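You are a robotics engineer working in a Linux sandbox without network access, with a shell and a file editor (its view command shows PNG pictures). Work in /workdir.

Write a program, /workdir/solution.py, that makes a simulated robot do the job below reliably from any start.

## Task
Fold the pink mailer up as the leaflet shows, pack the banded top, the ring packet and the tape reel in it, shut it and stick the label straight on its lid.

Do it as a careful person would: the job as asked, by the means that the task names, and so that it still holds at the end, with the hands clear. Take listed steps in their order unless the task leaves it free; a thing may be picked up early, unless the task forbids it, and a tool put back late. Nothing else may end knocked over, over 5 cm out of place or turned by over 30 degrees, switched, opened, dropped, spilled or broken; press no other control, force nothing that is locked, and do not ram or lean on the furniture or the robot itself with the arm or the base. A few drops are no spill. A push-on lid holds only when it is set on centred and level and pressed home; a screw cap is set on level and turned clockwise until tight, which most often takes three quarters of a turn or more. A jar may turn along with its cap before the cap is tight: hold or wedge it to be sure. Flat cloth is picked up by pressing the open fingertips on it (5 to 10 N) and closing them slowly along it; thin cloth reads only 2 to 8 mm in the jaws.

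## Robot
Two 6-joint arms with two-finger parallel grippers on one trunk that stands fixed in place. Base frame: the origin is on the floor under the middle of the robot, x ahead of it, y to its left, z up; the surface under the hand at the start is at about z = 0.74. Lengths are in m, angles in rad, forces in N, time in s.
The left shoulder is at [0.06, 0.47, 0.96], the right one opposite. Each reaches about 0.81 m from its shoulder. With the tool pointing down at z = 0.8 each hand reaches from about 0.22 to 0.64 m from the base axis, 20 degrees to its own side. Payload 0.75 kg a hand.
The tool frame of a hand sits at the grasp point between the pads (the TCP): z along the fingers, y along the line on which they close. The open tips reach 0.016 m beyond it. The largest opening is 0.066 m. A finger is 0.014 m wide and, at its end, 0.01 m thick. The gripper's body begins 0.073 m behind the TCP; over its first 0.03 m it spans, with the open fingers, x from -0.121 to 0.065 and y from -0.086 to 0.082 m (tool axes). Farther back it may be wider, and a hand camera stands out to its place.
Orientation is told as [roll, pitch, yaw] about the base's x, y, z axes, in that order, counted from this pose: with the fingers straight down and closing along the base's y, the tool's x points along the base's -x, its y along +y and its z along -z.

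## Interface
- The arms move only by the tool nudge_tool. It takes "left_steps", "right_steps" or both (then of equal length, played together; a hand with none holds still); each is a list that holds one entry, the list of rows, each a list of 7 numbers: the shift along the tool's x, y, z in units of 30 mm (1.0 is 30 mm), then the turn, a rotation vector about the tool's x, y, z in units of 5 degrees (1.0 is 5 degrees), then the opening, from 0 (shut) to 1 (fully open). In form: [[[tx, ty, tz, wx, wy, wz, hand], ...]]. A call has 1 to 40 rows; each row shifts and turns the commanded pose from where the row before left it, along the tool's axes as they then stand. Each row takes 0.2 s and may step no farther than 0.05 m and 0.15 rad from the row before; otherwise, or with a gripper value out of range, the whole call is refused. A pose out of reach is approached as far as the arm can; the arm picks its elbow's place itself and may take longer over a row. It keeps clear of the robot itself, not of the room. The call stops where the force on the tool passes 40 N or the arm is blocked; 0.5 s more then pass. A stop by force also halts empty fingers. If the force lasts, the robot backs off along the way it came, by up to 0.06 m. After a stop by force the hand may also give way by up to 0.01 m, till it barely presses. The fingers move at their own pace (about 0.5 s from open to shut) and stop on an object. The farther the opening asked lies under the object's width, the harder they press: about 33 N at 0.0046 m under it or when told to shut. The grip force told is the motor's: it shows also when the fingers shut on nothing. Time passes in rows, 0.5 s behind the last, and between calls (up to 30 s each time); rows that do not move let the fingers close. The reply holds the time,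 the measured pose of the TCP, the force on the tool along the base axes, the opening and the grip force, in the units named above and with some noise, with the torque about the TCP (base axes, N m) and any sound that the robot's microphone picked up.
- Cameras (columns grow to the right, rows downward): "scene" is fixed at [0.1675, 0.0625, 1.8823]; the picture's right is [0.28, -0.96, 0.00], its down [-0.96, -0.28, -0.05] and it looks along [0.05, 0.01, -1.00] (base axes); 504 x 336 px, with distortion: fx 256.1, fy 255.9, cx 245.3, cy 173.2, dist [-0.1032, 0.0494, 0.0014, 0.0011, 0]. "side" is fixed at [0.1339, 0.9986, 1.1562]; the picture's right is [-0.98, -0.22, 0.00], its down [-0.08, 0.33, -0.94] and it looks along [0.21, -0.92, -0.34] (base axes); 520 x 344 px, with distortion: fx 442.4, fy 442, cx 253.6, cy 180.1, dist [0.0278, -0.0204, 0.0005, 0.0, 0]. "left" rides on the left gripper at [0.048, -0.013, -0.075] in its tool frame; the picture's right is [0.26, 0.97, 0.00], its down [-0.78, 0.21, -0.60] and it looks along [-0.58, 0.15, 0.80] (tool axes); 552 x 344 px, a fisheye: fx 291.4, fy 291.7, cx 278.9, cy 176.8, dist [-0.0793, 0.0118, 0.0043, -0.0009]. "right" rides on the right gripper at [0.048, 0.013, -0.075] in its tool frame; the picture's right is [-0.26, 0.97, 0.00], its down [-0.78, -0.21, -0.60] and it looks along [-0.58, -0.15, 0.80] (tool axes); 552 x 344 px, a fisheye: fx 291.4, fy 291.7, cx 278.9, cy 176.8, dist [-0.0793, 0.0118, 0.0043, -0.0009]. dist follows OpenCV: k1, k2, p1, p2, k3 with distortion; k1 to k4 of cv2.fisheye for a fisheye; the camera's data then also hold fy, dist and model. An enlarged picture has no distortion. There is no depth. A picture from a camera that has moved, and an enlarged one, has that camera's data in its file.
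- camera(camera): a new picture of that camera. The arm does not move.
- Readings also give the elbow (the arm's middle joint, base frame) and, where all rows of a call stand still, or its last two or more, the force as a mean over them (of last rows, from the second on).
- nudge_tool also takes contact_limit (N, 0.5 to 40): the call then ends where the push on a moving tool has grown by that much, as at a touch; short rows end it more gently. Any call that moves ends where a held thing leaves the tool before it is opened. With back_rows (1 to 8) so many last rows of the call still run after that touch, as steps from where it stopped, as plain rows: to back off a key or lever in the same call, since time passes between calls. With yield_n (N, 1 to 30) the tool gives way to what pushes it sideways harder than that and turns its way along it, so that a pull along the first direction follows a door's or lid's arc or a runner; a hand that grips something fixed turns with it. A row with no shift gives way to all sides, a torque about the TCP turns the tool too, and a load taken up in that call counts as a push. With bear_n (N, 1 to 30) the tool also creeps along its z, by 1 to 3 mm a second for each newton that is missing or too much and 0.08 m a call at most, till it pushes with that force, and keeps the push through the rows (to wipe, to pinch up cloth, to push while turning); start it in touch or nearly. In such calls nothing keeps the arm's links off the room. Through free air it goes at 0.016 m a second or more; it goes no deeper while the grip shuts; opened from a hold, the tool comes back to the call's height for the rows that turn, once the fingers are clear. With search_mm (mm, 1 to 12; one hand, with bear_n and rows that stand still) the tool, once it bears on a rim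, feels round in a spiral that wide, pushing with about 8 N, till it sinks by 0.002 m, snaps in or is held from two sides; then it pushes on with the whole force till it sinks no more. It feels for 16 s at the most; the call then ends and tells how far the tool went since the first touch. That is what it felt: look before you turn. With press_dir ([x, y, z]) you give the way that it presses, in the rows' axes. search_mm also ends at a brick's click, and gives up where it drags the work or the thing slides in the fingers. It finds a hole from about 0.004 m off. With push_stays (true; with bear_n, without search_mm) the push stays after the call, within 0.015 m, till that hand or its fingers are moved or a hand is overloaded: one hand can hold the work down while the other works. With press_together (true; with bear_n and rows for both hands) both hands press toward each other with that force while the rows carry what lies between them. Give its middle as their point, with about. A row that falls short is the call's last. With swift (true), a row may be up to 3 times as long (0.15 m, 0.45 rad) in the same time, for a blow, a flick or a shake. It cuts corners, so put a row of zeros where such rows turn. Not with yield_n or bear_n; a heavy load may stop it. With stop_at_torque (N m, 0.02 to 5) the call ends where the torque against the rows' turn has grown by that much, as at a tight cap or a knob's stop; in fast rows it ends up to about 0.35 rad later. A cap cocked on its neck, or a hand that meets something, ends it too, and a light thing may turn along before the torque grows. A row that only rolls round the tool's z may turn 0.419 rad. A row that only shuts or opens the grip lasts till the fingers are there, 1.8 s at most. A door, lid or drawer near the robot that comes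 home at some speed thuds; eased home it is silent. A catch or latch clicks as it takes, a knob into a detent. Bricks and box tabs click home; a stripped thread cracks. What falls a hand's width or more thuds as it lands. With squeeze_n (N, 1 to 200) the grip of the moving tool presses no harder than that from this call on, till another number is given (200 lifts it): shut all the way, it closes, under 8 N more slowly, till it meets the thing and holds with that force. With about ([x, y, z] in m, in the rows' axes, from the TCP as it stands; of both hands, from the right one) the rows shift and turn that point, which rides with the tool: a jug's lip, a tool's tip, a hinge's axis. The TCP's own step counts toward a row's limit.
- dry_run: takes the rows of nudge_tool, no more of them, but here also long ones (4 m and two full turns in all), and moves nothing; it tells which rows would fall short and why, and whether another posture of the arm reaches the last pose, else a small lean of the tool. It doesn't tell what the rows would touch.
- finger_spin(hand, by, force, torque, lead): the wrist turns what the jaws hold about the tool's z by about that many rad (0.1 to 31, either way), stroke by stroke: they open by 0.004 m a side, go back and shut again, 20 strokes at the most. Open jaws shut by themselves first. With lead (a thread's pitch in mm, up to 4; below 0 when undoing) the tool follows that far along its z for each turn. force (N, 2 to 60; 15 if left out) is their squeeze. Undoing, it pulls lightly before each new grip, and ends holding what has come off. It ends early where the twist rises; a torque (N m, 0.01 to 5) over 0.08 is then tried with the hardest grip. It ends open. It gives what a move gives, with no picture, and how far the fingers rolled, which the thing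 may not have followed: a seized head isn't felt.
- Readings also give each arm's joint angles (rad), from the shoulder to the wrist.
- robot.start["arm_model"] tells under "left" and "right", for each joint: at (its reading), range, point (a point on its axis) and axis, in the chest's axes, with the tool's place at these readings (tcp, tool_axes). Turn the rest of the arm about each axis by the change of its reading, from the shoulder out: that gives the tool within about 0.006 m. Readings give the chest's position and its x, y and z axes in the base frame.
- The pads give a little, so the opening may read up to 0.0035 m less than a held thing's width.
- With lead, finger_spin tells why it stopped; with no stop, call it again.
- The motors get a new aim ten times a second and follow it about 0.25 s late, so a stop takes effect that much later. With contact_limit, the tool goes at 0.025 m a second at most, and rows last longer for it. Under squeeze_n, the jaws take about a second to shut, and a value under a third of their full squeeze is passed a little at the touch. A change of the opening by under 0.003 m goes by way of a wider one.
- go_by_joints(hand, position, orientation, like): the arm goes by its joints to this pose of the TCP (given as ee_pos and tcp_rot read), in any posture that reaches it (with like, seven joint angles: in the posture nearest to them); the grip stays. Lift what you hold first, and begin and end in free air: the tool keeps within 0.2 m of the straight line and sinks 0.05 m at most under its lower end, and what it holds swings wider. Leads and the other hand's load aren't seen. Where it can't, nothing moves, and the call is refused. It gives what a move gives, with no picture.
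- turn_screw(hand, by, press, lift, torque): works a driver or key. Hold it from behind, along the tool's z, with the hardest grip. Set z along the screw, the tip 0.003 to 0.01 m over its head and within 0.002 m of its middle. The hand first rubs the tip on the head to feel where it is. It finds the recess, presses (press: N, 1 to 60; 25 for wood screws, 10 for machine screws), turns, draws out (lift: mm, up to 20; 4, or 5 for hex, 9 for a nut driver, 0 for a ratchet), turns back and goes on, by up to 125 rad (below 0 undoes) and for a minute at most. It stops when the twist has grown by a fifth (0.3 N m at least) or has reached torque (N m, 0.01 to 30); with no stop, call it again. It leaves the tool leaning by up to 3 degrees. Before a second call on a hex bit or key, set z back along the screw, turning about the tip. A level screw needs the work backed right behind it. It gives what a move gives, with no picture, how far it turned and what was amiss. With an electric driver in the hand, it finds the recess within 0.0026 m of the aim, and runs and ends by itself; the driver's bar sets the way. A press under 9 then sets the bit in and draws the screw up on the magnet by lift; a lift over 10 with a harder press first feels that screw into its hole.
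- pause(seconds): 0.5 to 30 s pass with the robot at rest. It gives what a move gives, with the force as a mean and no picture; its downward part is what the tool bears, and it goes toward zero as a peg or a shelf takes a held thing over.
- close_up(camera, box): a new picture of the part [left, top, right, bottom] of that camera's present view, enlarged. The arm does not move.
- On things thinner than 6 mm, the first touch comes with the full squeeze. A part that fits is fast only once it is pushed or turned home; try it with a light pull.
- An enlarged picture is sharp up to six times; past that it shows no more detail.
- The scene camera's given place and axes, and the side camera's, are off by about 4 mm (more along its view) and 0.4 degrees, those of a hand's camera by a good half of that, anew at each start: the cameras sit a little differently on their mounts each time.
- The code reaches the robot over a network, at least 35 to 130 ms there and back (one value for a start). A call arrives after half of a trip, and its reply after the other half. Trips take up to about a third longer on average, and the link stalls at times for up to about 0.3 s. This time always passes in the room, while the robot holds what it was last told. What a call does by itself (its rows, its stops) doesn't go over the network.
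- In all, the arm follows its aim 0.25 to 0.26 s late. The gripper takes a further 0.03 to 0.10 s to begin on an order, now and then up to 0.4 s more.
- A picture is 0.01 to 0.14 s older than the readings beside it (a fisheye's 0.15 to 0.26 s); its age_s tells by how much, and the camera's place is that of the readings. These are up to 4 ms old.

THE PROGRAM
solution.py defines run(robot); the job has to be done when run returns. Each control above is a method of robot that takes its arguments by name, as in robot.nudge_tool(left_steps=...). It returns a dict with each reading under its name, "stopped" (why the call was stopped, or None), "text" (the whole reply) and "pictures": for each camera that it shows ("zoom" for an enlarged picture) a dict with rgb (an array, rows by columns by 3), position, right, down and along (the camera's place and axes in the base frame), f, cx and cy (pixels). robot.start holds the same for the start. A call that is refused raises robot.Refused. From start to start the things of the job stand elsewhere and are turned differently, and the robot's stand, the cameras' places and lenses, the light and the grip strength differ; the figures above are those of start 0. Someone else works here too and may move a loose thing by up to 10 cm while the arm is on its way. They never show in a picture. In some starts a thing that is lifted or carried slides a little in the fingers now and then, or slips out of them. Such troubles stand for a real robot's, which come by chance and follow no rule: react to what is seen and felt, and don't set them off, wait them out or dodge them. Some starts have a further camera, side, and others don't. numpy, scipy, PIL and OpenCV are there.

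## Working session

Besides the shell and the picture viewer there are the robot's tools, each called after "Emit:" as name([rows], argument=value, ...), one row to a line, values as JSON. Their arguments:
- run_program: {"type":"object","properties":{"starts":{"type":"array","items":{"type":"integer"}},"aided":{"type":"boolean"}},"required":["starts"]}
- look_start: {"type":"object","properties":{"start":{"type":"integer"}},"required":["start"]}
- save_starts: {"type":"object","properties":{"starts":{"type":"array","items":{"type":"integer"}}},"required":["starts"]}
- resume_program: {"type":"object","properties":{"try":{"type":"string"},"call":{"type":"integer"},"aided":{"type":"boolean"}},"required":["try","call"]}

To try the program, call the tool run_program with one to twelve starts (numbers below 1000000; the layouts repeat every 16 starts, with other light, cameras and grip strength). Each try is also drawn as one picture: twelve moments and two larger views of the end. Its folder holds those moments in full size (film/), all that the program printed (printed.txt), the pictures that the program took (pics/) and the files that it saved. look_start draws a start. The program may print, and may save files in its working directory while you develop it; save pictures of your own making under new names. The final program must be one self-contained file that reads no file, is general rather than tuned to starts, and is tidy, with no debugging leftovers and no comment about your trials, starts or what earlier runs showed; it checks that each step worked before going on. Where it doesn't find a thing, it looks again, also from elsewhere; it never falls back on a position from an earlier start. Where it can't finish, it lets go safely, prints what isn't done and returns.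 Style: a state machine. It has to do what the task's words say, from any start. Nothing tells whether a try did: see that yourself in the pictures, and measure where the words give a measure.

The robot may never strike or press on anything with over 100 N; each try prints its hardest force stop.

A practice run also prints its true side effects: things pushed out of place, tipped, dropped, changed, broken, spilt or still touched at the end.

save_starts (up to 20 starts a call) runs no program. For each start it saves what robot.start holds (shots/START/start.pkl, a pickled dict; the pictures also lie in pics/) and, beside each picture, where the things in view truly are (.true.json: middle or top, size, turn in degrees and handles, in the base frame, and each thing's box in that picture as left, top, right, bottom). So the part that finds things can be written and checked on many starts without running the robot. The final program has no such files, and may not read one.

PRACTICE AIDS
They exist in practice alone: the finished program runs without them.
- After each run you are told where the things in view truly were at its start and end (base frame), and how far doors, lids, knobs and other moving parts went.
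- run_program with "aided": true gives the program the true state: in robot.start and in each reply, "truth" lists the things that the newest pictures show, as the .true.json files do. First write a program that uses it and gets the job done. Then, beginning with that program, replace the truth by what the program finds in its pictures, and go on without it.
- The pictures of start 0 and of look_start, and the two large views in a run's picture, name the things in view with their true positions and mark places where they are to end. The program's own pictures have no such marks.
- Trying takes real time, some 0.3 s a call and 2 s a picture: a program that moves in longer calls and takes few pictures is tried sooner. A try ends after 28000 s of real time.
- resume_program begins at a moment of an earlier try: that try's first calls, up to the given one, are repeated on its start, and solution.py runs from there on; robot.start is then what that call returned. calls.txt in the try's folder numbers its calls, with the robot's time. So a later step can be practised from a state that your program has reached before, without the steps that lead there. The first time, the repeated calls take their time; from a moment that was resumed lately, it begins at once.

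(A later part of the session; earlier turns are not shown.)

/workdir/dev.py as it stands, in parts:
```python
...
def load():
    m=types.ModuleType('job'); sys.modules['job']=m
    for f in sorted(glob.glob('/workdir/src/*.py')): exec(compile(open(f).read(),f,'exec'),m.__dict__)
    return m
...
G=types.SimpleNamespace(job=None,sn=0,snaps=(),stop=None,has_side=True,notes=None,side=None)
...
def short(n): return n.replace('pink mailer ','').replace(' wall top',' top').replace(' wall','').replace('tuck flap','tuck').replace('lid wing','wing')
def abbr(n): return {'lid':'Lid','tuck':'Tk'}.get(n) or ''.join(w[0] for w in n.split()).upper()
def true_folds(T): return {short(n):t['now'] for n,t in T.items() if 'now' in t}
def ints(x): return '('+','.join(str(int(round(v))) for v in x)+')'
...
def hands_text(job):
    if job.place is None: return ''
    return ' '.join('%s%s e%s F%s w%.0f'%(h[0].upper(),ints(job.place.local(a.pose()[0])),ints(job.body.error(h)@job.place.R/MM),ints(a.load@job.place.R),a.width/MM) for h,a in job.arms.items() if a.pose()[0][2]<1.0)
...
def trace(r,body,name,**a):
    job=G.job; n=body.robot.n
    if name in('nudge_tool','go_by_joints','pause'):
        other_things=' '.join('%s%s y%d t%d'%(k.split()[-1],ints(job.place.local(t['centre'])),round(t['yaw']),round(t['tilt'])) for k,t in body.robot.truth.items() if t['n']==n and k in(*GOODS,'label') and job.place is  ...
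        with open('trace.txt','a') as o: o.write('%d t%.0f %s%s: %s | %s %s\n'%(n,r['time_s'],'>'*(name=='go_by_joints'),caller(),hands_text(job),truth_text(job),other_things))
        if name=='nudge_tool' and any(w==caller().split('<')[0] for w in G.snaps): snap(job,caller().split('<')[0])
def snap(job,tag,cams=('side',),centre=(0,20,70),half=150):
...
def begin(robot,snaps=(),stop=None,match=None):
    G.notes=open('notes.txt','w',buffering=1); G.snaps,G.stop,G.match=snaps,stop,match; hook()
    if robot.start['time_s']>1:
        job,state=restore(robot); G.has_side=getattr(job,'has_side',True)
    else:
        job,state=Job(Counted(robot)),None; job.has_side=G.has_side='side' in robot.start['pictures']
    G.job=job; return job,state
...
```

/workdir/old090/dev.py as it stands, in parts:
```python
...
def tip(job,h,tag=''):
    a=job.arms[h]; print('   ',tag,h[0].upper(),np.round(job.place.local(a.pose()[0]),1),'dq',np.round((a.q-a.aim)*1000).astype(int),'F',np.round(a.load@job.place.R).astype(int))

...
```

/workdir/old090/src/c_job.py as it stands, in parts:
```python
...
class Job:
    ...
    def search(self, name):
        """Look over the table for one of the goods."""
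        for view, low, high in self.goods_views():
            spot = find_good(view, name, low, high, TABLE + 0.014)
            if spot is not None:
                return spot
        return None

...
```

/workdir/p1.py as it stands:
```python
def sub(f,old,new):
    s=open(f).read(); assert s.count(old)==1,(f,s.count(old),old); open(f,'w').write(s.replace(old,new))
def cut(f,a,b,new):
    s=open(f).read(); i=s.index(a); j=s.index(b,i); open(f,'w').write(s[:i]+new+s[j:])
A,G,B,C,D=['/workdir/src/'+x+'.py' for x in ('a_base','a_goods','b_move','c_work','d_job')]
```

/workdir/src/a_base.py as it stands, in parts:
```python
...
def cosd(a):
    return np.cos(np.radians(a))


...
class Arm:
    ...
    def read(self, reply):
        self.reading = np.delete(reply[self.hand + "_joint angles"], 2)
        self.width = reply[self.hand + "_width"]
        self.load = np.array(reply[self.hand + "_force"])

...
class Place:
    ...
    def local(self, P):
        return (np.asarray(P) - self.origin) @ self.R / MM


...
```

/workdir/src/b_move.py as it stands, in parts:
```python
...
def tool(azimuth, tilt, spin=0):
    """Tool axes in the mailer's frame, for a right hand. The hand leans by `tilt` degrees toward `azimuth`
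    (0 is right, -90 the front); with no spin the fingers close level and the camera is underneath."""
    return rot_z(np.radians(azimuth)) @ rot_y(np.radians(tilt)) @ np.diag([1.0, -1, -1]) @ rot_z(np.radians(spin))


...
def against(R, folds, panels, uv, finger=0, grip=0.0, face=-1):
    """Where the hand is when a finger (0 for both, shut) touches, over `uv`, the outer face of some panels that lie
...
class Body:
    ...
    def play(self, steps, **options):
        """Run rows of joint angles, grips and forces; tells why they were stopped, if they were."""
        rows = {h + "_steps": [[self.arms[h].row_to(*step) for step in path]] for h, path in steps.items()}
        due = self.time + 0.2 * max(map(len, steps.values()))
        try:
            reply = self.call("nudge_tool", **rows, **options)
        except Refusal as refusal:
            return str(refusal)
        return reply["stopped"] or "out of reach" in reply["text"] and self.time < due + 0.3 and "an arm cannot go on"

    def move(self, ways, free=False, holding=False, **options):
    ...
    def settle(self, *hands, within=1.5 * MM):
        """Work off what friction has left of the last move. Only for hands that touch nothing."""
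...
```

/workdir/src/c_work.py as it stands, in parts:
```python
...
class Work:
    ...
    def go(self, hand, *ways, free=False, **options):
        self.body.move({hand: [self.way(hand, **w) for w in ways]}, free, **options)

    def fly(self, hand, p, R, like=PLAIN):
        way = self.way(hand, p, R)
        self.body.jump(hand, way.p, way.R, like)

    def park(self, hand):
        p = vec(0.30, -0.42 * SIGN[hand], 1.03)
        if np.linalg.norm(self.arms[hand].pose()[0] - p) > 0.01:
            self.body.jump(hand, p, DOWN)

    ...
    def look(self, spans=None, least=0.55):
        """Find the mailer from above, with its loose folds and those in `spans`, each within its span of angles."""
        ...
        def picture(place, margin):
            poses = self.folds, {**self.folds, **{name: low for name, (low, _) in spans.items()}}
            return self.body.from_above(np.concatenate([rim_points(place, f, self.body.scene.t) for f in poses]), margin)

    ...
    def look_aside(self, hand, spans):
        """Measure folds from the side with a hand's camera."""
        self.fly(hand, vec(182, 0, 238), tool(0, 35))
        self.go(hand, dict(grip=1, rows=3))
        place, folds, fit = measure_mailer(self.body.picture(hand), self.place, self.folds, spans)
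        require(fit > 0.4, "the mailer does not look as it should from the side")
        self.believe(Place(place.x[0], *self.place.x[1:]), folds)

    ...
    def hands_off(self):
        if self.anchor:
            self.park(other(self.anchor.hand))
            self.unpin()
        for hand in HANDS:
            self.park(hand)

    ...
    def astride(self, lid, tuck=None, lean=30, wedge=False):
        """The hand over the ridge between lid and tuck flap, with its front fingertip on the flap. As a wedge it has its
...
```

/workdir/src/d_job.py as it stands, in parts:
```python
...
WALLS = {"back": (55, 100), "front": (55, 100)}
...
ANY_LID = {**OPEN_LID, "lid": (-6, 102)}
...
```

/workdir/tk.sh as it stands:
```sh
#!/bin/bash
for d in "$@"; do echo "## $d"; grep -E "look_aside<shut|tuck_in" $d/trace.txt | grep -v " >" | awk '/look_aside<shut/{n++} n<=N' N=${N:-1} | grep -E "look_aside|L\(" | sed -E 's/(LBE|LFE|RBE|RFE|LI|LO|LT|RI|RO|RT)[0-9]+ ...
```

```bash
cd /workdir && cat > t36.py <<'EOF'
import glob,pickle,re,os,sys
import numpy as np
for d in sorted(glob.glob('runs/09[3-9]*')+glob.glob('runs/10[0-9]*')):
    if not os.path.exists(d+'/trace.txt'): continue
    L=open(d+'/trace.txt').read().split('\n')
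    k=[i for i,l in enumerate(L) if 'look_aside<shut' in l and '>' not in l.split(':')[0]]
    if not k: continue
    n=int(L[k[0]].split()[0])
    fs=sorted(f for f in glob.glob(d+'/v*_aside.pkl') if int(os.path.basename(f)[1:4])>=n)
    if not fs: continue
    import dev
    T=pickle.load(open(fs[0],'rb'))[5]
    tf=dev.true_folds(T)
    seq=[]
    for l in L[k[0]+1:]:
        if 'look_aside' in l: break
        m=re.search(r'Lid(-?\d+).*Tk(\d+)',l)
        if m and (not seq or seq[-1]!=m.groups()) and int(m.group(2))>60: seq.append(m.groups())
    print(d[5:],' '.join('%s%.1f'%(dev.abbr(k),tf[k]) for k in ('back','front','left outer','left top','left inner','right outer','right top','right inner','left wing','right wing') if k in tf),' '.join('/'.join(s) for s in seq[:5]))
EOF
python t36.py; python - <<'EOF'
import pickle,glob,sys
sys.path.insert(0,'/workdir')
import dev
f=sorted(glob.glob('/workdir/runs/109_start84/v39*_aside.pkl'))[-1]
T=pickle.load(open(f,'rb'))[5]
for k,t in T.items():
    if 'wing' in k or 'side' in k or 'top' in k or 'inner' in k or 'outer' in k or 'lid' in k: print(k,{a:b for a,b in t.items() if a not in('name','box')})
EOF
```

```text
094_start26 B90.7 F81.8 LO89.6 LT86.3 LI93.1 RO89.7 RT83.2 RI96.2 LW92.6 RW91.2 57/106 92/88
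095_start36 B83.1 F83.0 LO89.6 LT81.4 LI98.0 RO89.6 RT90.8 RI88.7 LW95.6 RW86.1 53/112 92/88
096_start54 B82.6 F82.3 LO89.5 LT86.7 LI92.8 RO89.5 RT88.3 RI91.1 LW93.7 RW89.9 39/128 34/129 20/74
101_start61 B83.7 F84.0 LO89.6 LT92.9 LI86.6 RO89.6 RT85.7 RI93.8 LW94.9 RW91.2 54/111 60/117 92/88
101_start66 B83.5 F83.4 LO89.6 LT91.0 LI88.4 RO89.6 RT91.3 RI88.1 LW92.6 RW90.0 50/100
101_start67 B83.0 F83.1 LO89.5 LT91.1 LI88.3 RO89.5 RT90.3 RI89.1 LW92.4 RW90.1 60/106 66/107 94/85
102_start72 B83.8 F84.1 LO89.6 LT93.1 LI86.3 RO89.6 RT87.9 RI91.5 LW92.7 RW91.6 15/111 9/138 -14/113 -5/107 -4/106
102_start73 B84.8 F90.6 LO89.6 LT94.1 LI85.3 RO89.6 RT94.8 RI84.6 LW91.4 RW91.3 15/108 49/118 92/88
102_start74 B84.5 F90.9 LO89.6 LT94.4 LI85.1 RO89.6 RT94.2 RI85.2 LW90.7 RW88.6 13/109 40/122 31/121 53/122 92/88
102_start76 B84.6 F90.4 LO89.6 LT94.5 LI84.9 RO89.6 RT94.2 RI85.2 LW91.0 RW91.4 12/112 29/131 25/137 10/115 6/114
102_start77 B84.6 F90.7 LO89.6 LT94.8 LI84.6 RO89.7 RT82.6 RI96.8 LW93.1 RW86.1 12/113 28/131 18/132 29/136 5/128
102_start79 B84.5 F90.7 LO89.6 LT90.7 LI88.8 RO89.7 RT94.2 RI85.2 LW96.7 RW93.2 
102_start81 B84.7 F90.9 LO89.6 LT86.3 LI93.2 RO89.7 RT94.7 RI84.7 LW87.1 RW91.3 14/107 37/122 28/122 50/122 54/110
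102_start83 B84.7 F90.8 LO89.7 LT94.2 LI85.2 RO89.6 RT94.7 RI84.8 LW88.8 RW91.2 14/110 41/122 33/121 44/123 36/115
109_start84 B85.7 F90.9 LO89.6 LT94.1 LI85.3 RO89.7 RT83.0 RI96.4 LW92.9 RW90.2 14/111 16/120 26/111 29/108 -15/112
109_start86 B84.5 F90.9 LO89.6 LT94.3 LI85.1 RO89.7 RT94.2 RI85.2 LW90.3 RW92.4 14/112 16/119 26/110 30/108 -15/112
109_start87 B85.0 F90.9 LO89.6 LT94.4 LI85.0 RO89.6 RT89.0 RI90.4 LW91.4 RW89.2 14/113 16/119 25/111 30/107 -15/112
109_start89 B84.8 F90.9 LO89.6 LT94.6 LI84.8 RO89.6 RT94.6 RI84.8 LW92.8 RW90.4 15/110 17/118 27/109 29/107 -15/112
109_start90 B87.3 F89.7 LO89.6 LT94.5 LI84.9 RO89.6 RT94.3 RI85.1 LW91.6 RW90.9 16/109 15/120 25/111 30/106 -13/115
109_start92 B91.0 F90.7 LO89.7 LT94.2 LI85.2 RO89.7 RT81.8 RI97.6 LW93.5 RW91.7 24/108 19/116 27/108 30/106 -15/114
109_start93 B82.9 F90.8 LO89.6 LT91.2 LI88.3 RO89.7 RT81.6 RI97.8 LW96.5 RW90.9 15/114 38/114 47/114 54/112 92/88
109_start94 B84.7 F90.3 LO89.6 LT84.6 LI94.8 RO89.6 RT94.7 RI84.7 LW90.3 RW91.8 13/112 14/122 24/112 29/107 -15/112
109_start95 B84.7 F89.6 LO89.6 LT94.5 LI84.9 RO89.6 RT94.1 RI85.3 LW92.3 RW90.7 13/112 16/120 25/112 30/108 -15/112
banded top {'centre': [0.364, 0.018, 0.751], 'size': [0.115, 0.05, 0.017], 'yaw': 90.0, 'tilt': 0, 'foot_top_z': [0.743, 0.76], 'n': 396}
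pink mailer inside {'top': [0.361, 0.019, 0.743], 'size': [0.122, 0.071], 'yaw': -91.0, 'n': 396}
pink mailer right outer wall {'centre': [0.356, -0.064, 0.778], 'moves': 'turns', 'axis': [-1.0, 0.01, 0.0], 'pivot': [0.356, -0.064, 0.741], 'now': 89.7, 'shut_open': [90.0, 0.0], 'n': 391}
pink mailer left outer wall {'centre': [0.359, 0.103, 0.778], 'moves': 'turns', 'axis': [1.0, -0.01, 0.0], 'pivot': [0.359, 0.103, 0.741], 'now': 89.6, 'shut_open': [90.0, 0.0], 'n': 396}
pink mailer right wall top {'centre': [0.356, -0.061, 0.815], 'moves': 'turns', 'axis': [-1.0, 0.01, 0.0], 'pivot': [0.356, -0.064, 0.814], 'now': 83.0, 'shut_open': [90.0, 0.0], 'n': 391}
pink mailer right inner wall {'centre': [0.356, -0.057, 0.78], 'handles': [[0.356, -0.057, 0.751]], 'moves': 'turns', 'axis': [-1.0, 0.01, 0.0], 'pivot': [0.356, -0.058, 0.815], 'now': 96.4, 'shut_open': [90.0, 0.0], 'n': 391}
pink mailer right lid wing {'centre': [0.388, -0.053, 0.863], 'handles': [[0.36, -0.053, 0.873]], 'moves': 'turns', 'axis': [-0.08, 0.0, -1.0], 'pivot': [0.415, -0.054, 0.86], 'now': 90.2, 'shut_open': [90.0, 0.0], 'n': 393}
pink mailer left inner wall {'centre': [0.358, 0.096, 0.778], 'handles': [[0.358, 0.095, 0.75]], 'moves': 'turns', 'axis': [1.0, -0.01, 0.0], 'pivot': [0.358, 0.096, 0.814], 'now': 85.3, 'shut_open': [90.0, 0.0], 'n': 396}
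pink mailer lid {'centre': [0.416, 0.018, 0.862], 'moves': 'turns', 'axis': [-0.01, -1.0, 0.0], 'pivot': [0.412, 0.019, 0.814], 'now': -0.5, 'shut_open': [90.0, 0.0], 'n': 396}
pink mailer left wall top {'centre': [0.358, 0.099, 0.814], 'moves': 'turns', 'axis': [1.0, -0.01, 0.0], 'pivot': [0.359, 0.103, 0.814], 'now': 94.1, 'shut_open': [90.0, 0.0], 'n': 396}
pink mailer left lid wing {'centre': [0.39, 0.089, 0.863], 'handles': [[0.362, 0.088, 0.873]], 'moves': 'turns', 'axis': [0.08, 0.0, 1.0], 'pivot': [0.417, 0.09, 0.86], 'now': 92.9, 'shut_open': [90.0, 0.0], 'n': 396}
```

```bash
cd /workdir && grep -l "press_lid\|press_home" runs/*/trace.txt runs/*/printed.txt 2>/dev/null | tr '\n' ' '; echo; grep -h "press_lid\|press_home" runs/*/notes.txt | cut -c1-150 | head -20; for d in runs/102_start74 runs/102_start73 runs/101_start61; do grep -A8 "press_home" $d/notes.txt | cut -c1-220 | sed -E 's/(LBE|LFE|RBE|RFE|LI|LO|LT|RI|RO|RT)[0-9]+ //g' | head -8; done; grep -A16 "def tuck_in" old102/c_work.py | tail -8;  grep -A30 "def tuck_in" old102/c_work.py | tail -16
```

```text
runs/094_start26/trace.txt runs/095_start36/trace.txt runs/096_start54/trace.txt runs/101_start61/trace.txt runs/101_start66/trace.txt runs/101_start67/trace.txt runs/102_start73/trace.txt runs/102_start74/trace.txt runs/102_start79/trace.txt runs/102_start81/trace.txt runs/102_start83/trace.txt runs/109_start93/trace.txt 
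== [452] t901 press_home
== [450] t920 press_home
== [454] t978 press_home
  [460] TROUBLE Trouble('the lid has sprung open') press_home:245
== [480] t1026 press_home
  [486] TROUBLE Trouble('the lid has sprung open') press_home:245
== [507] t1075 press_home
  [513] TROUBLE Trouble('the lid has sprung open') press_home:245
== [535] t1125 press_home
  [541] TROUBLE Trouble('the lid has sprung open') press_home:245
== [439] t894 press_home
== [456] t1002 press_home
  [462] TROUBLE Trouble('the lid has sprung open') press_home:245
== [485] t1055 press_home
  [491] TROUBLE Trouble('the lid has sprung open') press_home:245
== [514] t1109 press_home
  [520] TROUBLE Trouble('the lid has sprung open') press_home:245
== [540] t1161 press_home
  [546] TROUBLE Trouble('the lid has sprung open') press_home:245
== [391] t827 press_home
== [421] t877 press_home
  [424] look (-12,5,-1) 0.93 B89 Lid95 Tk82 || LW91 | box(-3,3,1) y0.3 t0
  [427] ASIDE (2,-3,0) 0.98 B91 F89 Lid84 Tk88 || B91 F89 LW91 Lid92 | box(-6,1,1) y0.5 t0
  [436] ASIDE (0,-3,0) 0.96 B90 F89 Lid97 Tk82 || B91 F89 LW91 Lid92 | box(-6,1,1) y0.6 t0
== [436] t904 stick_label
  [438] look (-3,1,1) 0.89 B89 || LW91 | box(-2,4,1) y-0.2 t0
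  [450] STOP lay_label<stick_label stopped in row 4 (right hand): the force on the tool passed its limit at 40 N (the readings are from after the stop); the commanded pose is now the measured one
  [450] TROUBLE Trouble('stopped in row 4 (right hand): the force on the tool passed its limit at 40 N (the readings are from after the stop); the commanded pose is now the measured one') lay_label:723<stick_label:260
== [430] t946 press_home
  [433] look (3,2,-3) 0.70 B100 Lid95 Tk82 || LW91 | box(1,-20,1) y0.6 t0
  [435] look (11,-1,1) 0.96 B92 Lid95 Tk82 || LW91 | box(0,-11,1) y-0.0 t0
  [438] ASIDE (-2,-1,0) 0.94 B90 F87 Lid95 Tk82 || B91 F85 LW91 Lid92 Tk88 | box(-1,-9,1) y0.4 t0
  [447] ASIDE (1,-1,0) 0.97 B91 F84 Lid97 Tk82 || B91 F85 LW91 Lid92 Tk88 | box(-1,-10,1) y-0.4 t0
== [447] t975 stick_label
  [449] look (-3,1,0) 0.96 B90 || LW91 | box(1,-7,1) y-0.3 t0
  label fit [ 1.07  -2.1   -2.772]
== [439] t894 press_home
  [442] look (-6,5,-3) 0.95 B90 Lid95 Tk82 || LW93 | box(-1,0,1) y-0.1 t0
  [445] ASIDE (0,2,0) 0.97 B89 F85 Lid95 Tk82 || B91 LW93 Lid92 | box(1,0,1) y-0.1 t0
  [455] ASIDE (0,3,0) 0.97 B89 F86 Lid97 Tk82 || B91 LW93 Lid92 | box(1,1,1) y0.0 t0
== [455] t920 stick_label
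  [457] look (-1,0,0) 0.94 B90 || LW93 | box(-1,1,1) y-0.1 t0
  [462] TROUBLE Trouble('the label is not where it was') peel:682<stick_label:257
      R(473,-106,163) e(0,-1,-1) F(0,3,0) w66 | LW93 | box(-1,1,1) y-0.1 t0
        first = self.astride(lid, self.folds["tuck"])
        first["p"][1] += 73 * cosd(self.folds["back"])
        self.fly(hand, first["p"] + [30, 0, 45], first["R"])
        self.go(hand, dict(first, p=first["p"] + 12 * EZ), free=True)
        self.body.settle(hand)
        rolling = [(a + share * max(0, lid - 3), tuck) for a, tuck, share in ((3, 68, 1), (7, 82, 0.9), (12, 96, 0.4), (16, 104, 0))]
        self.go(hand, first, *[self.astride(*angles) for angles in rolling], self.astride(22, 109, 0.74))
        for tuck in (117, 123):
        self.go(hand, first, *[self.astride(*angles) for angles in rolling], self.astride(22, 109, 0.74))
        for tuck in (117, 123):
            self.go(hand, *[self.astride(a, tuck, 0.74) for a in (32, 40, 48, 56)], dict(rows=2))
            if self.miss(hand)[2] < 5:
                break
        else:
            raise Trouble("the tuck flap does not pass the front wall")
        self.go(hand, self.astride(63, 111, 0.72), *[self.astride(a, lean=lean) for a, lean in ((72, -5), (82, -20), (94, -20))], dict(rows=10))
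        self.go(hand, dict(force=0 * EZ), dict(p=self.tip(hand) + [20, 0, 60]), dict(p=vec(120, -36, 170), speed=0.12), free=True)
        self.go(stop, dict(p=behind + [10, 7, 0]), dict(p=behind + [100, 10, 70]), free=True)
        self.folds.update(lid=95, tuck=82)

    def press_lid(self, hand):
        """Press the lid home near its front edge."""
        def at(lid):
            return dict(p=against(R, {"back": 83, "lid": lid}, ["lid"], (0, 198)), R=R, grip=0, speed=0.04)
```

```bash
cd /workdir && python -c "import mujoco" 2>&1; for d in runs/0[5-8]*; do if grep -qE "Lid(8[5-9]|9[0-9])|lid[ :=']*(8[5-9]|9[0-9])" $d/printed.txt 2>/dev/null; then echo "## $d"; grep -E "Lid[0-9]+|lid[ :=']*[0-9]+" $d/printed.txt | grep -oE "(Lid|Tk|lid |tuck )[0-9]+" | tr '\n' ' ' | sed 's/ Tk/\//g; s/Lid//g' | cut -c1-260; echo; fi; done 2>/dev/null | tail -60
```

```text
## runs/087_start5
lid 93 lid 93 lid 93 lid 93 lid 93 lid 93 lid 93 lid 93 lid 93 

## runs/088_start5
lid 93 lid 94 
```

```bash
cd /workdir && for d in runs/103* runs/104* runs/105* runs/106* runs/107* runs/108* runs/109_start84; do echo $d $(ls -lt --time-style=+%H:%M:%S $d | awk 'NR==2{a=$6} {b=$6} END{print b, a}') $(head -c 100 $d/calls.txt | head -1 | cut -c1-60); done; grep "== .*shut\|== .*fold_tuck" runs/109_start{84,86,89,90,94,95}/notes.txt | awk -F: '!s[$1 substr($2,length($2)-3)]++'; cat ex3.py | head -30; nproc
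```

```text
runs/103_start83 00:00:00 22:50:43 1 2.0 s go_by_joints
runs/104_start74 00:00:00 23:00:02 1 2.2 s go_by_joints
runs/104_start80 00:00:00 23:00:22 1 2.5 s go_by_joints
runs/105_start80 00:00:00 23:04:20 1 2.5 s go_by_joints
runs/106_start72 00:00:00 23:34:14 1 1.1 s go_by_joints
runs/107_start74 00:00:00 23:39:42 1 2.2 s go_by_joints
runs/107_start80 00:00:00 23:40:26 1 2.5 s go_by_joints
runs/108_start80 00:00:00 23:44:51 1 2.5 s go_by_joints
runs/109_start84 00:00:00 00:19:51 1 1.5 s go_by_joints
runs/109_start84/notes.txt:== [334] t726 fold_tuck
runs/109_start84/notes.txt:== [391] t851 shut
runs/109_start86/notes.txt:== [328] t694 fold_tuck
runs/109_start86/notes.txt:== [385] t816 shut
runs/109_start89/notes.txt:== [358] t726 fold_tuck
runs/109_start89/notes.txt:== [414] t847 shut
runs/109_start90/notes.txt:== [329] t686 fold_tuck
runs/109_start90/notes.txt:== [420] t861 shut
runs/109_start94/notes.txt:== [368] t764 fold_tuck
runs/109_start94/notes.txt:== [428] t888 shut
runs/109_start95/notes.txt:== [407] t901 fold_tuck
runs/109_start95/notes.txt:== [471] t1028 shut
from dev import *
import copy
def main(robot):
    job,_=begin(robot); G.notes=None; b=job.body
    job.place=Place(0.36,0.03,0)
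    job.park('right'); job.park('left')
    arm=job.arms['right']
    def ok(ways,h='right'):
        a=copy.deepcopy(job.arms[h]); rows=[]; q=a.aim
        for w in ways:
            q=a.solve(w.p,w.R,q)
            if q is None: return None
            rows.append(a.row_to(q,0.3,np.zeros(3)))
        t=robot.dry_run(**{h+'_steps':[rows]})['text']
        m=re.search(r'short: row (\d+)',t)
        return int(m.group(1))-1 if m else len(rows)
    for y in (-0.325,-0.375,-0.425):
        L=Place(0.275,y,0); R=tool(0,60,90); p=vec(*LABEL_PINCH,75)
        e=job.way('right',p-60*R[:,2]+[0,-15,15]+[0,30,0],R,place=L); b.jump('right',e.p,e.R,SIDE_ON)
        for az in (0,6):
          for tilt in (60,54,48):
            out=[]
            for spin in (70,80,90,100,110):
                R=tool(az,tilt,spin); ds=np.arange(30,-41,-3)
                n=ok([job.way('right',p+[0,d,0],R,place=L) for d in ds])
                out.append('%d:%s'%(spin,None if n is None else -ds[n-1] if n else 'x'))
            print(y,az,tilt,*out)
    job.park('right')
    for y in (0.30,0.37,0.44,0.51):
        out=[]
2
```

```bash
cd /workdir && for s in 85 87 88 91 93; do grep -m1 "least_x" runs/109_start$s/notes.txt; grep -m1 -B1 -A2 "out of reach" runs/109_start$s/notes.txt | cut -c1-260; done; grep "tip_blank\|pin<break" runs/109_start85/trace.txt | head -14 | cut -c1-200; python - <<'EOF'
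import pickle,glob,sys
sys.path.insert(0,'/workdir')
import dev
for s in (84,85,86,87,88,89,90,91,92,93,94,95):
    f=sorted(glob.glob('/workdir/runs/109_start%d/ck*_lift_walls.pkl'%s))
    print(s,[pickle.load(open(x,'rb'))[4].place.x for x in f][:4])
EOF
```

```text
  least_x 0.318 feeder -0.267 line 0.012
  [65] look (0,1,0) 0.98  ||  | box(-5,-7,1) y0.4 t0
  [83] pin<break_creases left hand out of reach, approached as far as the arm can: row 5 (row 5: the arm would meet the robot's body; short by 0.004 m and 0.017 rad)
  [83] SHORT 7
  [83] TROUBLE Trouble('an arm cannot go on') pin:179<break_creases:342<lift_walls:100
  least_x 0.300 feeder -0.316 line -0.033
  edge left 1.8 False
  [91] pin<break_creases left hand out of reach, approached as far as the arm can: row 5 (row 5: the arm would meet the robot's body; short by 0.005 m and 0.017 rad)
  [91] SHORT 7
  [91] TROUBLE Trouble('an arm cannot go on') pin:179<break_creases:342<lift_walls:100
  least_x 0.320 feeder -0.286 line 0.000
  edge left 1.8 False
  [90] pin<break_creases left hand out of reach, approached as far as the arm can: row 5 (row 5: the arm would meet the robot's body; short by 0.005 m and 0.017 rad)
  [90] SHORT 7
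  [90] TROUBLE Trouble('an arm cannot go on') pin:179<break_creases:342<lift_walls:100
  least_x 0.318 feeder -0.304 line -0.036
  [68] look (0,0,0) 0.98  ||  | box(-1,-3,1) y0.1 t0
  [86] pin<break_creases left hand out of reach, approached as far as the arm can: row 4 (row 4: the arm would meet the robot's body; short by 0.004 m and 0.0 rad)
  [86] SHORT 7
  [86] TROUBLE Trouble('an arm cannot go on') pin:179<break_creases:342<lift_walls:100
  least_x 0.300 feeder -0.364 line -0.018
  [76] STOP pinch_flap<lift_walls stopped in row 6 (right hand): the force on the tool passed its limit at 40 N (the readings are from after the stop); the commanded pose is now the measured one
  [88] pin<break_creases left hand out of reach, approached as far as the arm can: row 5 (row 5: the arm would meet the robot's body; short by 0.003 m and 0.0 rad)
  [88] SHORT 7
  [88] TROUBLE Trouble('an arm cannot go on') pin:179<break_creases:342<lift_walls:100
76 t123 tip_blank<lift_walls: L(-183,-32,72) e(0,0,0) F(3,5,-3) w2 R(-2,-13,99) e(0,1,2) F(-2,1,-5) w0 | LI37 LO9 LT15 | box(-7,-8,21) y1.1 t10 
77 t124 tip_blank<lift_walls: L(-183,-34,72) e(-1,-2,-1) F(-3,-5,2) w2 R(-2,-24,100) e(-1,1,3) F(-2,2,-6) w0 | LI37 LO9 LT15 | box(-8,-9,21) y1.1 t10 
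78 t128 >enter_fork<tip_blank: L(-183,-32,73) e(0,0,0) F(-3,-5,1) w2 R(198,102,198) e(200,126,101) F(-3,7,-4) w0 | LI37 LO9 LT15 | box(-7,-8,22) y1.1 t10 
79 t132 enter_fork<tip_blank: L(-183,-32,72) e(0,0,0) F(-4,-3,1) w2 R(48,167,38) e(5,2,-3) F(7,-7,4) w66 | LI35 LO10 LT15 RW3 | box(-9,-5,21) y1.1 t10 
80 t135 tip_blank<lift_walls: L(-216,-22,131) e(-1,0,0) F(1,-1,-5) w39 R(45,165,38) e(2,-1,-3) F(5,-6,3) w66 | LI18 LT4 RW3 | box(-13,-1,22) y0.1 t8 
81 t137 >pin<break_creases: L(-22,-75,100) e(193,-54,-31) F(-5,-4,1) w39 R(45,165,38) e(1,0,-3) F(4,-6,3) w66 | RW3 | box(-13,-1,19) y0.1 t7 
82 t139 pin<break_creases: L(-21,-76,17) e(-1,-1,1) F(1,1,3) w0 R(45,165,37) e(1,0,-4) F(3,-5,2) w66 | RW3 | box(-13,-1,19) y0.1 t7 
83 t141 pin<break_creases: L(-22,-74,5) e(-2,1,-1) F(-2,-1,7) w0 R(44,165,38) e(0,0,-3) F(3,-5,2) w66 | B4 F8 RW9 | box(-14,0,8) y1.1 t8 
115 t193 tip_blank<lift_walls: L(-183,-34,71) e(0,-1,0) F(4,4,-3) w2 R(2,-14,97) e(1,1,1) F(-2,0,-6) w0 | LI38 LO8 LT15 | box(-7,-10,21) y0.6 t10 
116 t194 tip_blank<lift_walls: L(-183,-35,71) e(0,-2,-1) F(-3,-5,1) w2 R(1,-26,98) e(0,1,2) F(-2,1,-5) w0 | LI38 LO8 LT15 | box(-7,-11,21) y0.6 t10 
117 t198 >enter_fork<tip_blank: L(-182,-34,71) e(0,-1,-1) F(-2,-4,2) w2 R(199,102,197) e(197,129,101) F(-3,7,-4) w0 | LI38 LO8 LT15 | box(-7,-10,21) y0.6 t10 
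118 t202 enter_fork<tip_blank: L(-182,-33,71) e(0,0,0) F(-2,-3,1) w2 R(48,167,39) e(4,2,-2) F(6,-8,3) w66 | LI36 LO11 LT15 RW4 | box(-8,-6,20) y1.6 t9 
119 t205 tip_blank<lift_walls: L(-215,-23,129) e(0,-1,-1) F(2,2,-4) w39 R(45,165,40) e(1,0,-1) F(3,-5,3) w66 | LI19 LT4 RW3 | box(-12,-6,19) y0.6 t7 
120 t207 >pin<break_creases: L(-22,-75,99) e(193,-53,-31) F(-6,-3,3) w39 R(45,165,39) e(1,0,-2) F(3,-4,3) w66 | RW3 | box(-12,-6,19) y0.6 t7 
84 [array([ 0.319, -0.04 ,  0.001])]
85 [array([ 0.32 ,  0.015, -0.024]), array([0.318, 0.011, 0.004]), array([ 0.326,  0.022, -0.038]), array([ 0.32 ,  0.015, -0.002])]
86 [array([ 0.324, -0.013, -0.035])]
87 [array([ 0.3  , -0.033,  0.008]), array([ 0.302, -0.034,  0.012]), array([ 0.301, -0.036,  0.002]), array([ 0.304, -0.034, -0.01 ])]
88 [array([ 0.321, -0.001,  0.041]), array([0.322, 0.003, 0.006]), array([ 0.324,  0.003, -0.013]), array([ 0.322,  0.001, -0.021])]
89 [array([ 0.373,  0.016, -0.002])]
90 [array([0.305, 0.019, 0.018])]
91 [array([ 0.319, -0.036, -0.018]), array([ 0.316, -0.036, -0.008]), array([ 0.321, -0.037, -0.026]), array([ 0.316, -0.036, -0.001])]
92 [array([ 0.299,  0.003, -0.01 ])]
93 [array([ 0.3  , -0.019, -0.006]), array([ 0.302, -0.016, -0.003]), array([ 0.304, -0.014,  0.008]), array([ 0.306, -0.014,  0.002])]
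94 [array([0.32 , 0.068, 0.035])]
95 [array([0.363, 0.065, 0.016])]
```

```bash
cd /workdir && python - <<'EOF'
from p1 import *
sub(B,'''        return reply["stopped"] or "out of reach" in reply["text"] and self.time < due + 0.3 and "an arm cannot go on"
''','''        pressing = any(self.arms[h].force.any() for h in steps)
        cut_short = "out of reach" in reply["text"] and self.time < due + 0.3
        return reply["stopped"] or cut_short and not pressing and "an arm cannot go on"
''')
EOF
sed -i 's/if abs(t-robot.start\[.time_s.\])<5 and d<0.03 and/if abs(t-robot.start["time_s"])<(60 if G.match else 5) and d<(0.3 if G.match else 0.03) and/' dev.py; grep -n "d<" dev.py | cut -c1-200
cat > ex4.py <<'EOF'
from dev import *
def show(job,tag=''):
    T=job.body.robot.truth; n=job.body.robot.n
    tf=true_folds(T)
    s=' '.join('%s%.1f%s'%(abbr(k),tf[k],'' if T[[m for m in T if short(m)==k][0]]['n']>=n-1 else '?') for k in('back','front','lid','tuck','left wing','right wing','left outer','right outer'))
    m=T['pink mailer']
    print(n,tag,hands_text(job),'|',s,ints(job.place.local(m['centre'])),'y%.0f t%d'%(m['yaw']+90-np.degrees(job.place.x[2]),m['tilt']))
def step(job,hand,tag,*ways,**k):
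    job.go(hand,*ways,**k); job.body.picture('side',[200,100,320,180]) if False else None
    show(job,tag)
def prepare(job):
    job.hands_off(); job.look(); job.look_aside("left",{**WALLS,**ANY_LID}); job.park("left"); show(job,'start')
def back_stop(self,stop):
    R=tool(25,60); behind=against(R,{"back":88},["back"],(55,79))
    self.fly(stop,behind+[100,10,70],R)
    self.go(stop,dict(p=behind+[50,12,15],R=R,grip=0),dict(p=behind+[0,8,0]),free=True)
    self.body.settle(stop); self.go(stop,dict(p=behind,speed=0.02)); return behind
def e1(self,ff=0.4):
    hand='left'; back_stop(self,'right')
    lid,tuck=self.folds["lid"]+self.folds["back"]-90,self.folds["tuck"]
    def at(*a):
        w=self.astride(*a); return dict(w,force=w['force']*ff)
    first=dict(self.astride(lid,tuck),force=0*EZ); first["p"][1]+=73*cosd(self.folds["back"])
    self.fly(hand,first["p"]+[30,0,45],first["R"])
    self.go(hand,dict(first,p=first["p"]+12*EZ),free=True); self.body.settle(hand)
    step(self,hand,'first',first)
    for a in ((2,70),(5,85),(8,98),(11,104),(14,106),(17,107),(20,108),(24,109),(28,110),(33,111),(38,112),(43,113)):
        step(self,hand,str(a),at(*a)); 
        if a[0] in(14,24): snap(self,'e1',('side',),centre=(0,20,110),half=80)
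    p=self.tip(hand); R=self.astride(0,60)['R']
    step(self,hand,'out',dict(p=p+[0,-10,5],force=0*EZ),dict(p=p+[0,-10,5]-110*R[:,2]))
def main(robot,exp=e1):
    job,_=begin(robot,match='109_start84'); G.notes=None
    prepare(job); exp(job)
EOF
cat > solution.py <<'EOF'
import sys; sys.path.insert(0,'/workdir')
from ex4 import main
def run(robot): main(robot)
EOF
python -c "import ex4"; sed -n 388,393p runs/109_start84/calls.txt
```

```text
103:        if abs(t-robot.start["time_s"])<(60 if G.match else 5) and d<(0.3 if G.match else 0.03) and (G.match is None or G.match in f): best.append((round(abs(t-robot.start['time_s'])+100*d,2),f,n,
388 847.1 s close_up
389 849.4 s go_by_joints
390 850.6 s nudge_tool
391 850.7 s camera
392 853.6 s go_by_joints
393 853.7 s close_up
```

Emit:
resume_program(try="109_start84", call=391, aided=true)

```text
start 84: the program crashed; ended at 844 s after 4 calls; force stops 0; side effects: none; picture: runs/110_start84/film.png
truly, at the start (base frame, m): pink mailer middle [0.295, -0.067, 0.741], turned -112.0 degrees; banded top middle [0.434, 0.316, 0.757], turned -83.0 degrees; pink mailer inside top [0.298, -0.068, 0.743], turned -112.0 degrees; ring packet middle [0.358, 0.332, 0.757], turned -95.0 degrees; tape reel middle [0.291, 0.283, 0.757], turned -87.0 degrees; label middle [0.328, -0.437, 0.815], turned -89.0 degrees; pink mailer left inner wall middle [0.37, 0.117, 0.741], turned to 0.0 degrees (shut 90.0, open 0.0); small green board middle [0.364, 0.312, 0.744], turned -87.0 degrees; pink mailer left wall top middle [0.355, 0.081, 0.741], turned to 0.0 degrees (shut 90.0, open 0.0); pink mailer left outer wall middle [0.34, 0.044, 0.741], turned to -0.0 degrees (shut 90.0, open 0.0); pink mailer left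 front ear middle [0.255, 0.059, 0.741], turned to -0.0 degrees (shut 90.0, open 0.0); pink mailer left back ear middle [0.411, -0.005, 0.741], turned to 0.0 degrees (shut 90.0, open 0.0); pink mailer front wall middle [0.216, -0.035, 0.741], turned to -0.0 degrees (shut 90.0, open 0.0); pink mailer back wall middle [0.374, -0.099, 0.741], turned to -0.0 degrees (shut 90.0, open 0.0); pink mailer right outer wall middle [0.249, -0.178, 0.741], turned to -0.0 degrees (shut 90.0, open 0.0); pink mailer right front ear middle [0.178, -0.129, 0.741], turned to -0.0 degrees (shut 90.0, open 0.0)
truly, at the end (base frame, m): pink mailer middle [0.57, -0.177, 0.836], turned -95.0 degrees; banded top middle [0.483, 0.002, 0.748], turned 90.0 degrees; pink mailer inside top [0.566, -0.177, 0.837], turned -95.0 degrees; ring packet middle [0.419, 0.002, 0.759], turned -3.0 degrees; tape reel middle [0.383, 0.009, 0.748], turned 126.0 degrees; label middle [0.328, -0.437, 0.815], turned -89.0 degrees; label feeder middle [0.369, -0.437, 0.777], turned -89.0 degrees; pink mailer right back ear middle [0.499, -0.272, 0.842], turned to 16.7 degrees (shut 90.0, open 0.0); small green board middle [0.364, 0.312, 0.744], turned -87.0 degrees; pink mailer right lid wing middle [0.433, -0.261, 0.79], turned to 26.9 degrees (shut 90.0, open 0.0); pink mailer right inner wall middle [0.551, -0.375, 0.833], turned to 1.3 degrees (shut 90.0, open 0.0); pink mailer right wall top middle [0.555, -0.336, 0.835], turned to 1.2 degrees (shut 90.0, open 0.0); pink mailer right outer wall middle [0.559, -0.297, 0.835], turned to 1.0 degrees (shut 90.0, open 0.0); pink mailer back wall middle [0.503, -0.171, 0.846], turned to 74.5 degrees (shut 90.0, open 0.0); pink mailer lid middle [0.434, -0.165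, 0.799], turned to -1.1 degrees (shut 90.0, open 0.0); pink mailer tuck flap middle [0.366, -0.159, 0.757], turned to -5.6 degrees (shut 90.0, open 0.0)
truly, parts that move: pink mailer left inner wall turns from 90 (shut) to 0 (open) degrees: 0 at the start, 0 to 36 on the way, 17 at the end; pink mailer left wall top turns from 90 (shut) to 0 (open) degrees: 0 at the start, -5.6 to 13.3 on the way, 1.1 at the end; pink mailer left outer wall turns from 90 (shut) to 0 (open) degrees: -0 at the start, -0.1 to 14.9 on the way, 5 at the end; pink mailer left front ear turns from 90 (shut) to 0 (open) degrees: -0 at the start, -1.7 to 3.2 on the way, -0.3 at the end; pink mailer left back ear turns from 90 (shut) to 0 (open) degrees: 0 at the start, -14.4 to 44.4 on the way, 17.3 at the end; pink mailer front wall turns from 90 (shut) to 0 (open) degrees: -0 at the start, -0 to 53 on the way, 18.7 at the end; pink mailer back wall turns from 90 (shut) to 0 (open) degrees: -0 at the start, -0.7 to 88.6 on the way, 74.5 at the end; pink mailer right outer wall turns from 90 (shut) to 0 (open) degrees: -0 at the start, -1.1 to 3.1 on the way, 1 at the end
  [393] look (-15,1,-3) 0.00 B101 || B74 RBE17 RW27 Tk-6 | box(179,238,96) y-0.9 t140
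  [395] look (11,22,17) 0.31 B66 || B74 RBE17 RW27 Tk-6 | box(38,103,96) y-0.5 t140
Traceback (most recent call last):
  File "solution.py", line 3, in run
    def run(robot): main(robot)
                    ~~~~^^^^^^^
  File "/workdir/ex4.py", line 34, in main
    prepare(job); exp(job)
    ~~~~~~~^^^^^
  File "/workdir/ex4.py", line 12, in prepare
    job.hands_off(); job.look(); job.look_aside("left",{**WALLS,**ANY_LID}); job.park("left"); show(job,'start')
                     ~~~~~~~~^^
  File "/workdir/src/c_work.py", line 155, in look
    require(found[2] > least, "the mailer does not look as it should")
    ~~~~~~~^^^^^^^^^^^^^^^^^^^^^^^^^^^^^^^^^^^^^^^^^^^^^^^^^^^^^^^^^^^
  File "/workdir/src/a_base.py", line 31, in require
    raise Trouble(complaint)
job.Trouble: the mailer does not look as it should
```

```bash
cd /workdir; head -3 runs/110_start84/notes.txt | cut -c1-200; cat rehearse.py | head -70
```

```text
restored /workdir/runs/109_start84/ck391_shut.pkl /workdir/runs/110_start84
# offline rehearsal: the arms follow their aims exactly, all checks pass; tells of reach and joint limits
from dev import *
import types
def rehearse(edge,line,feeder,label_x):
    st=pickle.load(open('shots/0/start.pkl','rb'))
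    class Refused(Exception): pass
    job=Job(types.SimpleNamespace(start=st,Refused=Refused)); b=job.body; seen=set()
    def call(name,**a):
        b.clicks+=(np.random.rand()<0.05)
        if name=='go_by_joints': b.arms[a['hand']].reading=np.delete(a['like'],2)
        for h,arm in b.arms.items():
            if h+'_steps' in a or a.get('hand')==h:
                if name=='nudge_tool': arm.reading=arm.aim-arm.offset
                arm.load=-arm.force*1.3; arm.width=max(arm.grip*0.066+np.linalg.norm(arm.force)*0.0002,0.002); q=arm.q
                m=np.minimum(q-arm.LOW,arm.HIGH-q); d=np.linalg.norm(arm.chain(q)[2][3]-arm.shoulder)
                if (m.min()<0.1 or d>0.585 or abs(q[4])<0.15) and (caller(),h) not in seen: seen.add((caller(),h)); print('   ',caller(),h,np.round(q,2),'reach %.3f'%d)
        return dict(stopped=None,text='')
    b.call=call; b.picture=lambda *a:None; b.from_above=lambda *a:None
    for a in b.arms.values(): a.learn=lambda:None
    def look(*a,**k):
        if job.folds.get('back',0)==80: job.folds['back']=85
    job.look=look
    J.measure_mailer=lambda v,p,f,s:(p,{**f,**{k:90 for k in s if 'wing' in k}},1)
    job.least_x,job.line,job.feeder=max(0.3,label_x-0.005),line,feeder; job.place=Place(0.36,0.02,0.3)
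    job.search_label=lambda:Place(label_x,feeder-0.059,0); J.find_label=lambda *a:job.search_label(); job.see_label=lambda *a:np.zeros(3)
    job.search_good=lambda n:vec(0.4,0.4,0); job.check_held=lambda n:None; J.find_good=lambda *a:vec(0.4,0.4,0); J.on_board=lambda *a:True
    state=('square_up',)
    while state:
        try: state=job.enter(*state)
        except Trouble as e:
            if 'did not click' in str(e): continue
            print('TROUBLE',state,e,caller_of(e)); return
    print('ok',edge,line,feeder)
for a in ((0.18,-0.05,-0.33,0.275),(0.25,-0.05,-0.33,0.375),(0.25,0.07,-0.215,0.375),(0.18,0.07,-0.215,0.275),(0.2,0.0,-0.378,0.325)): rehearse(*a)
```

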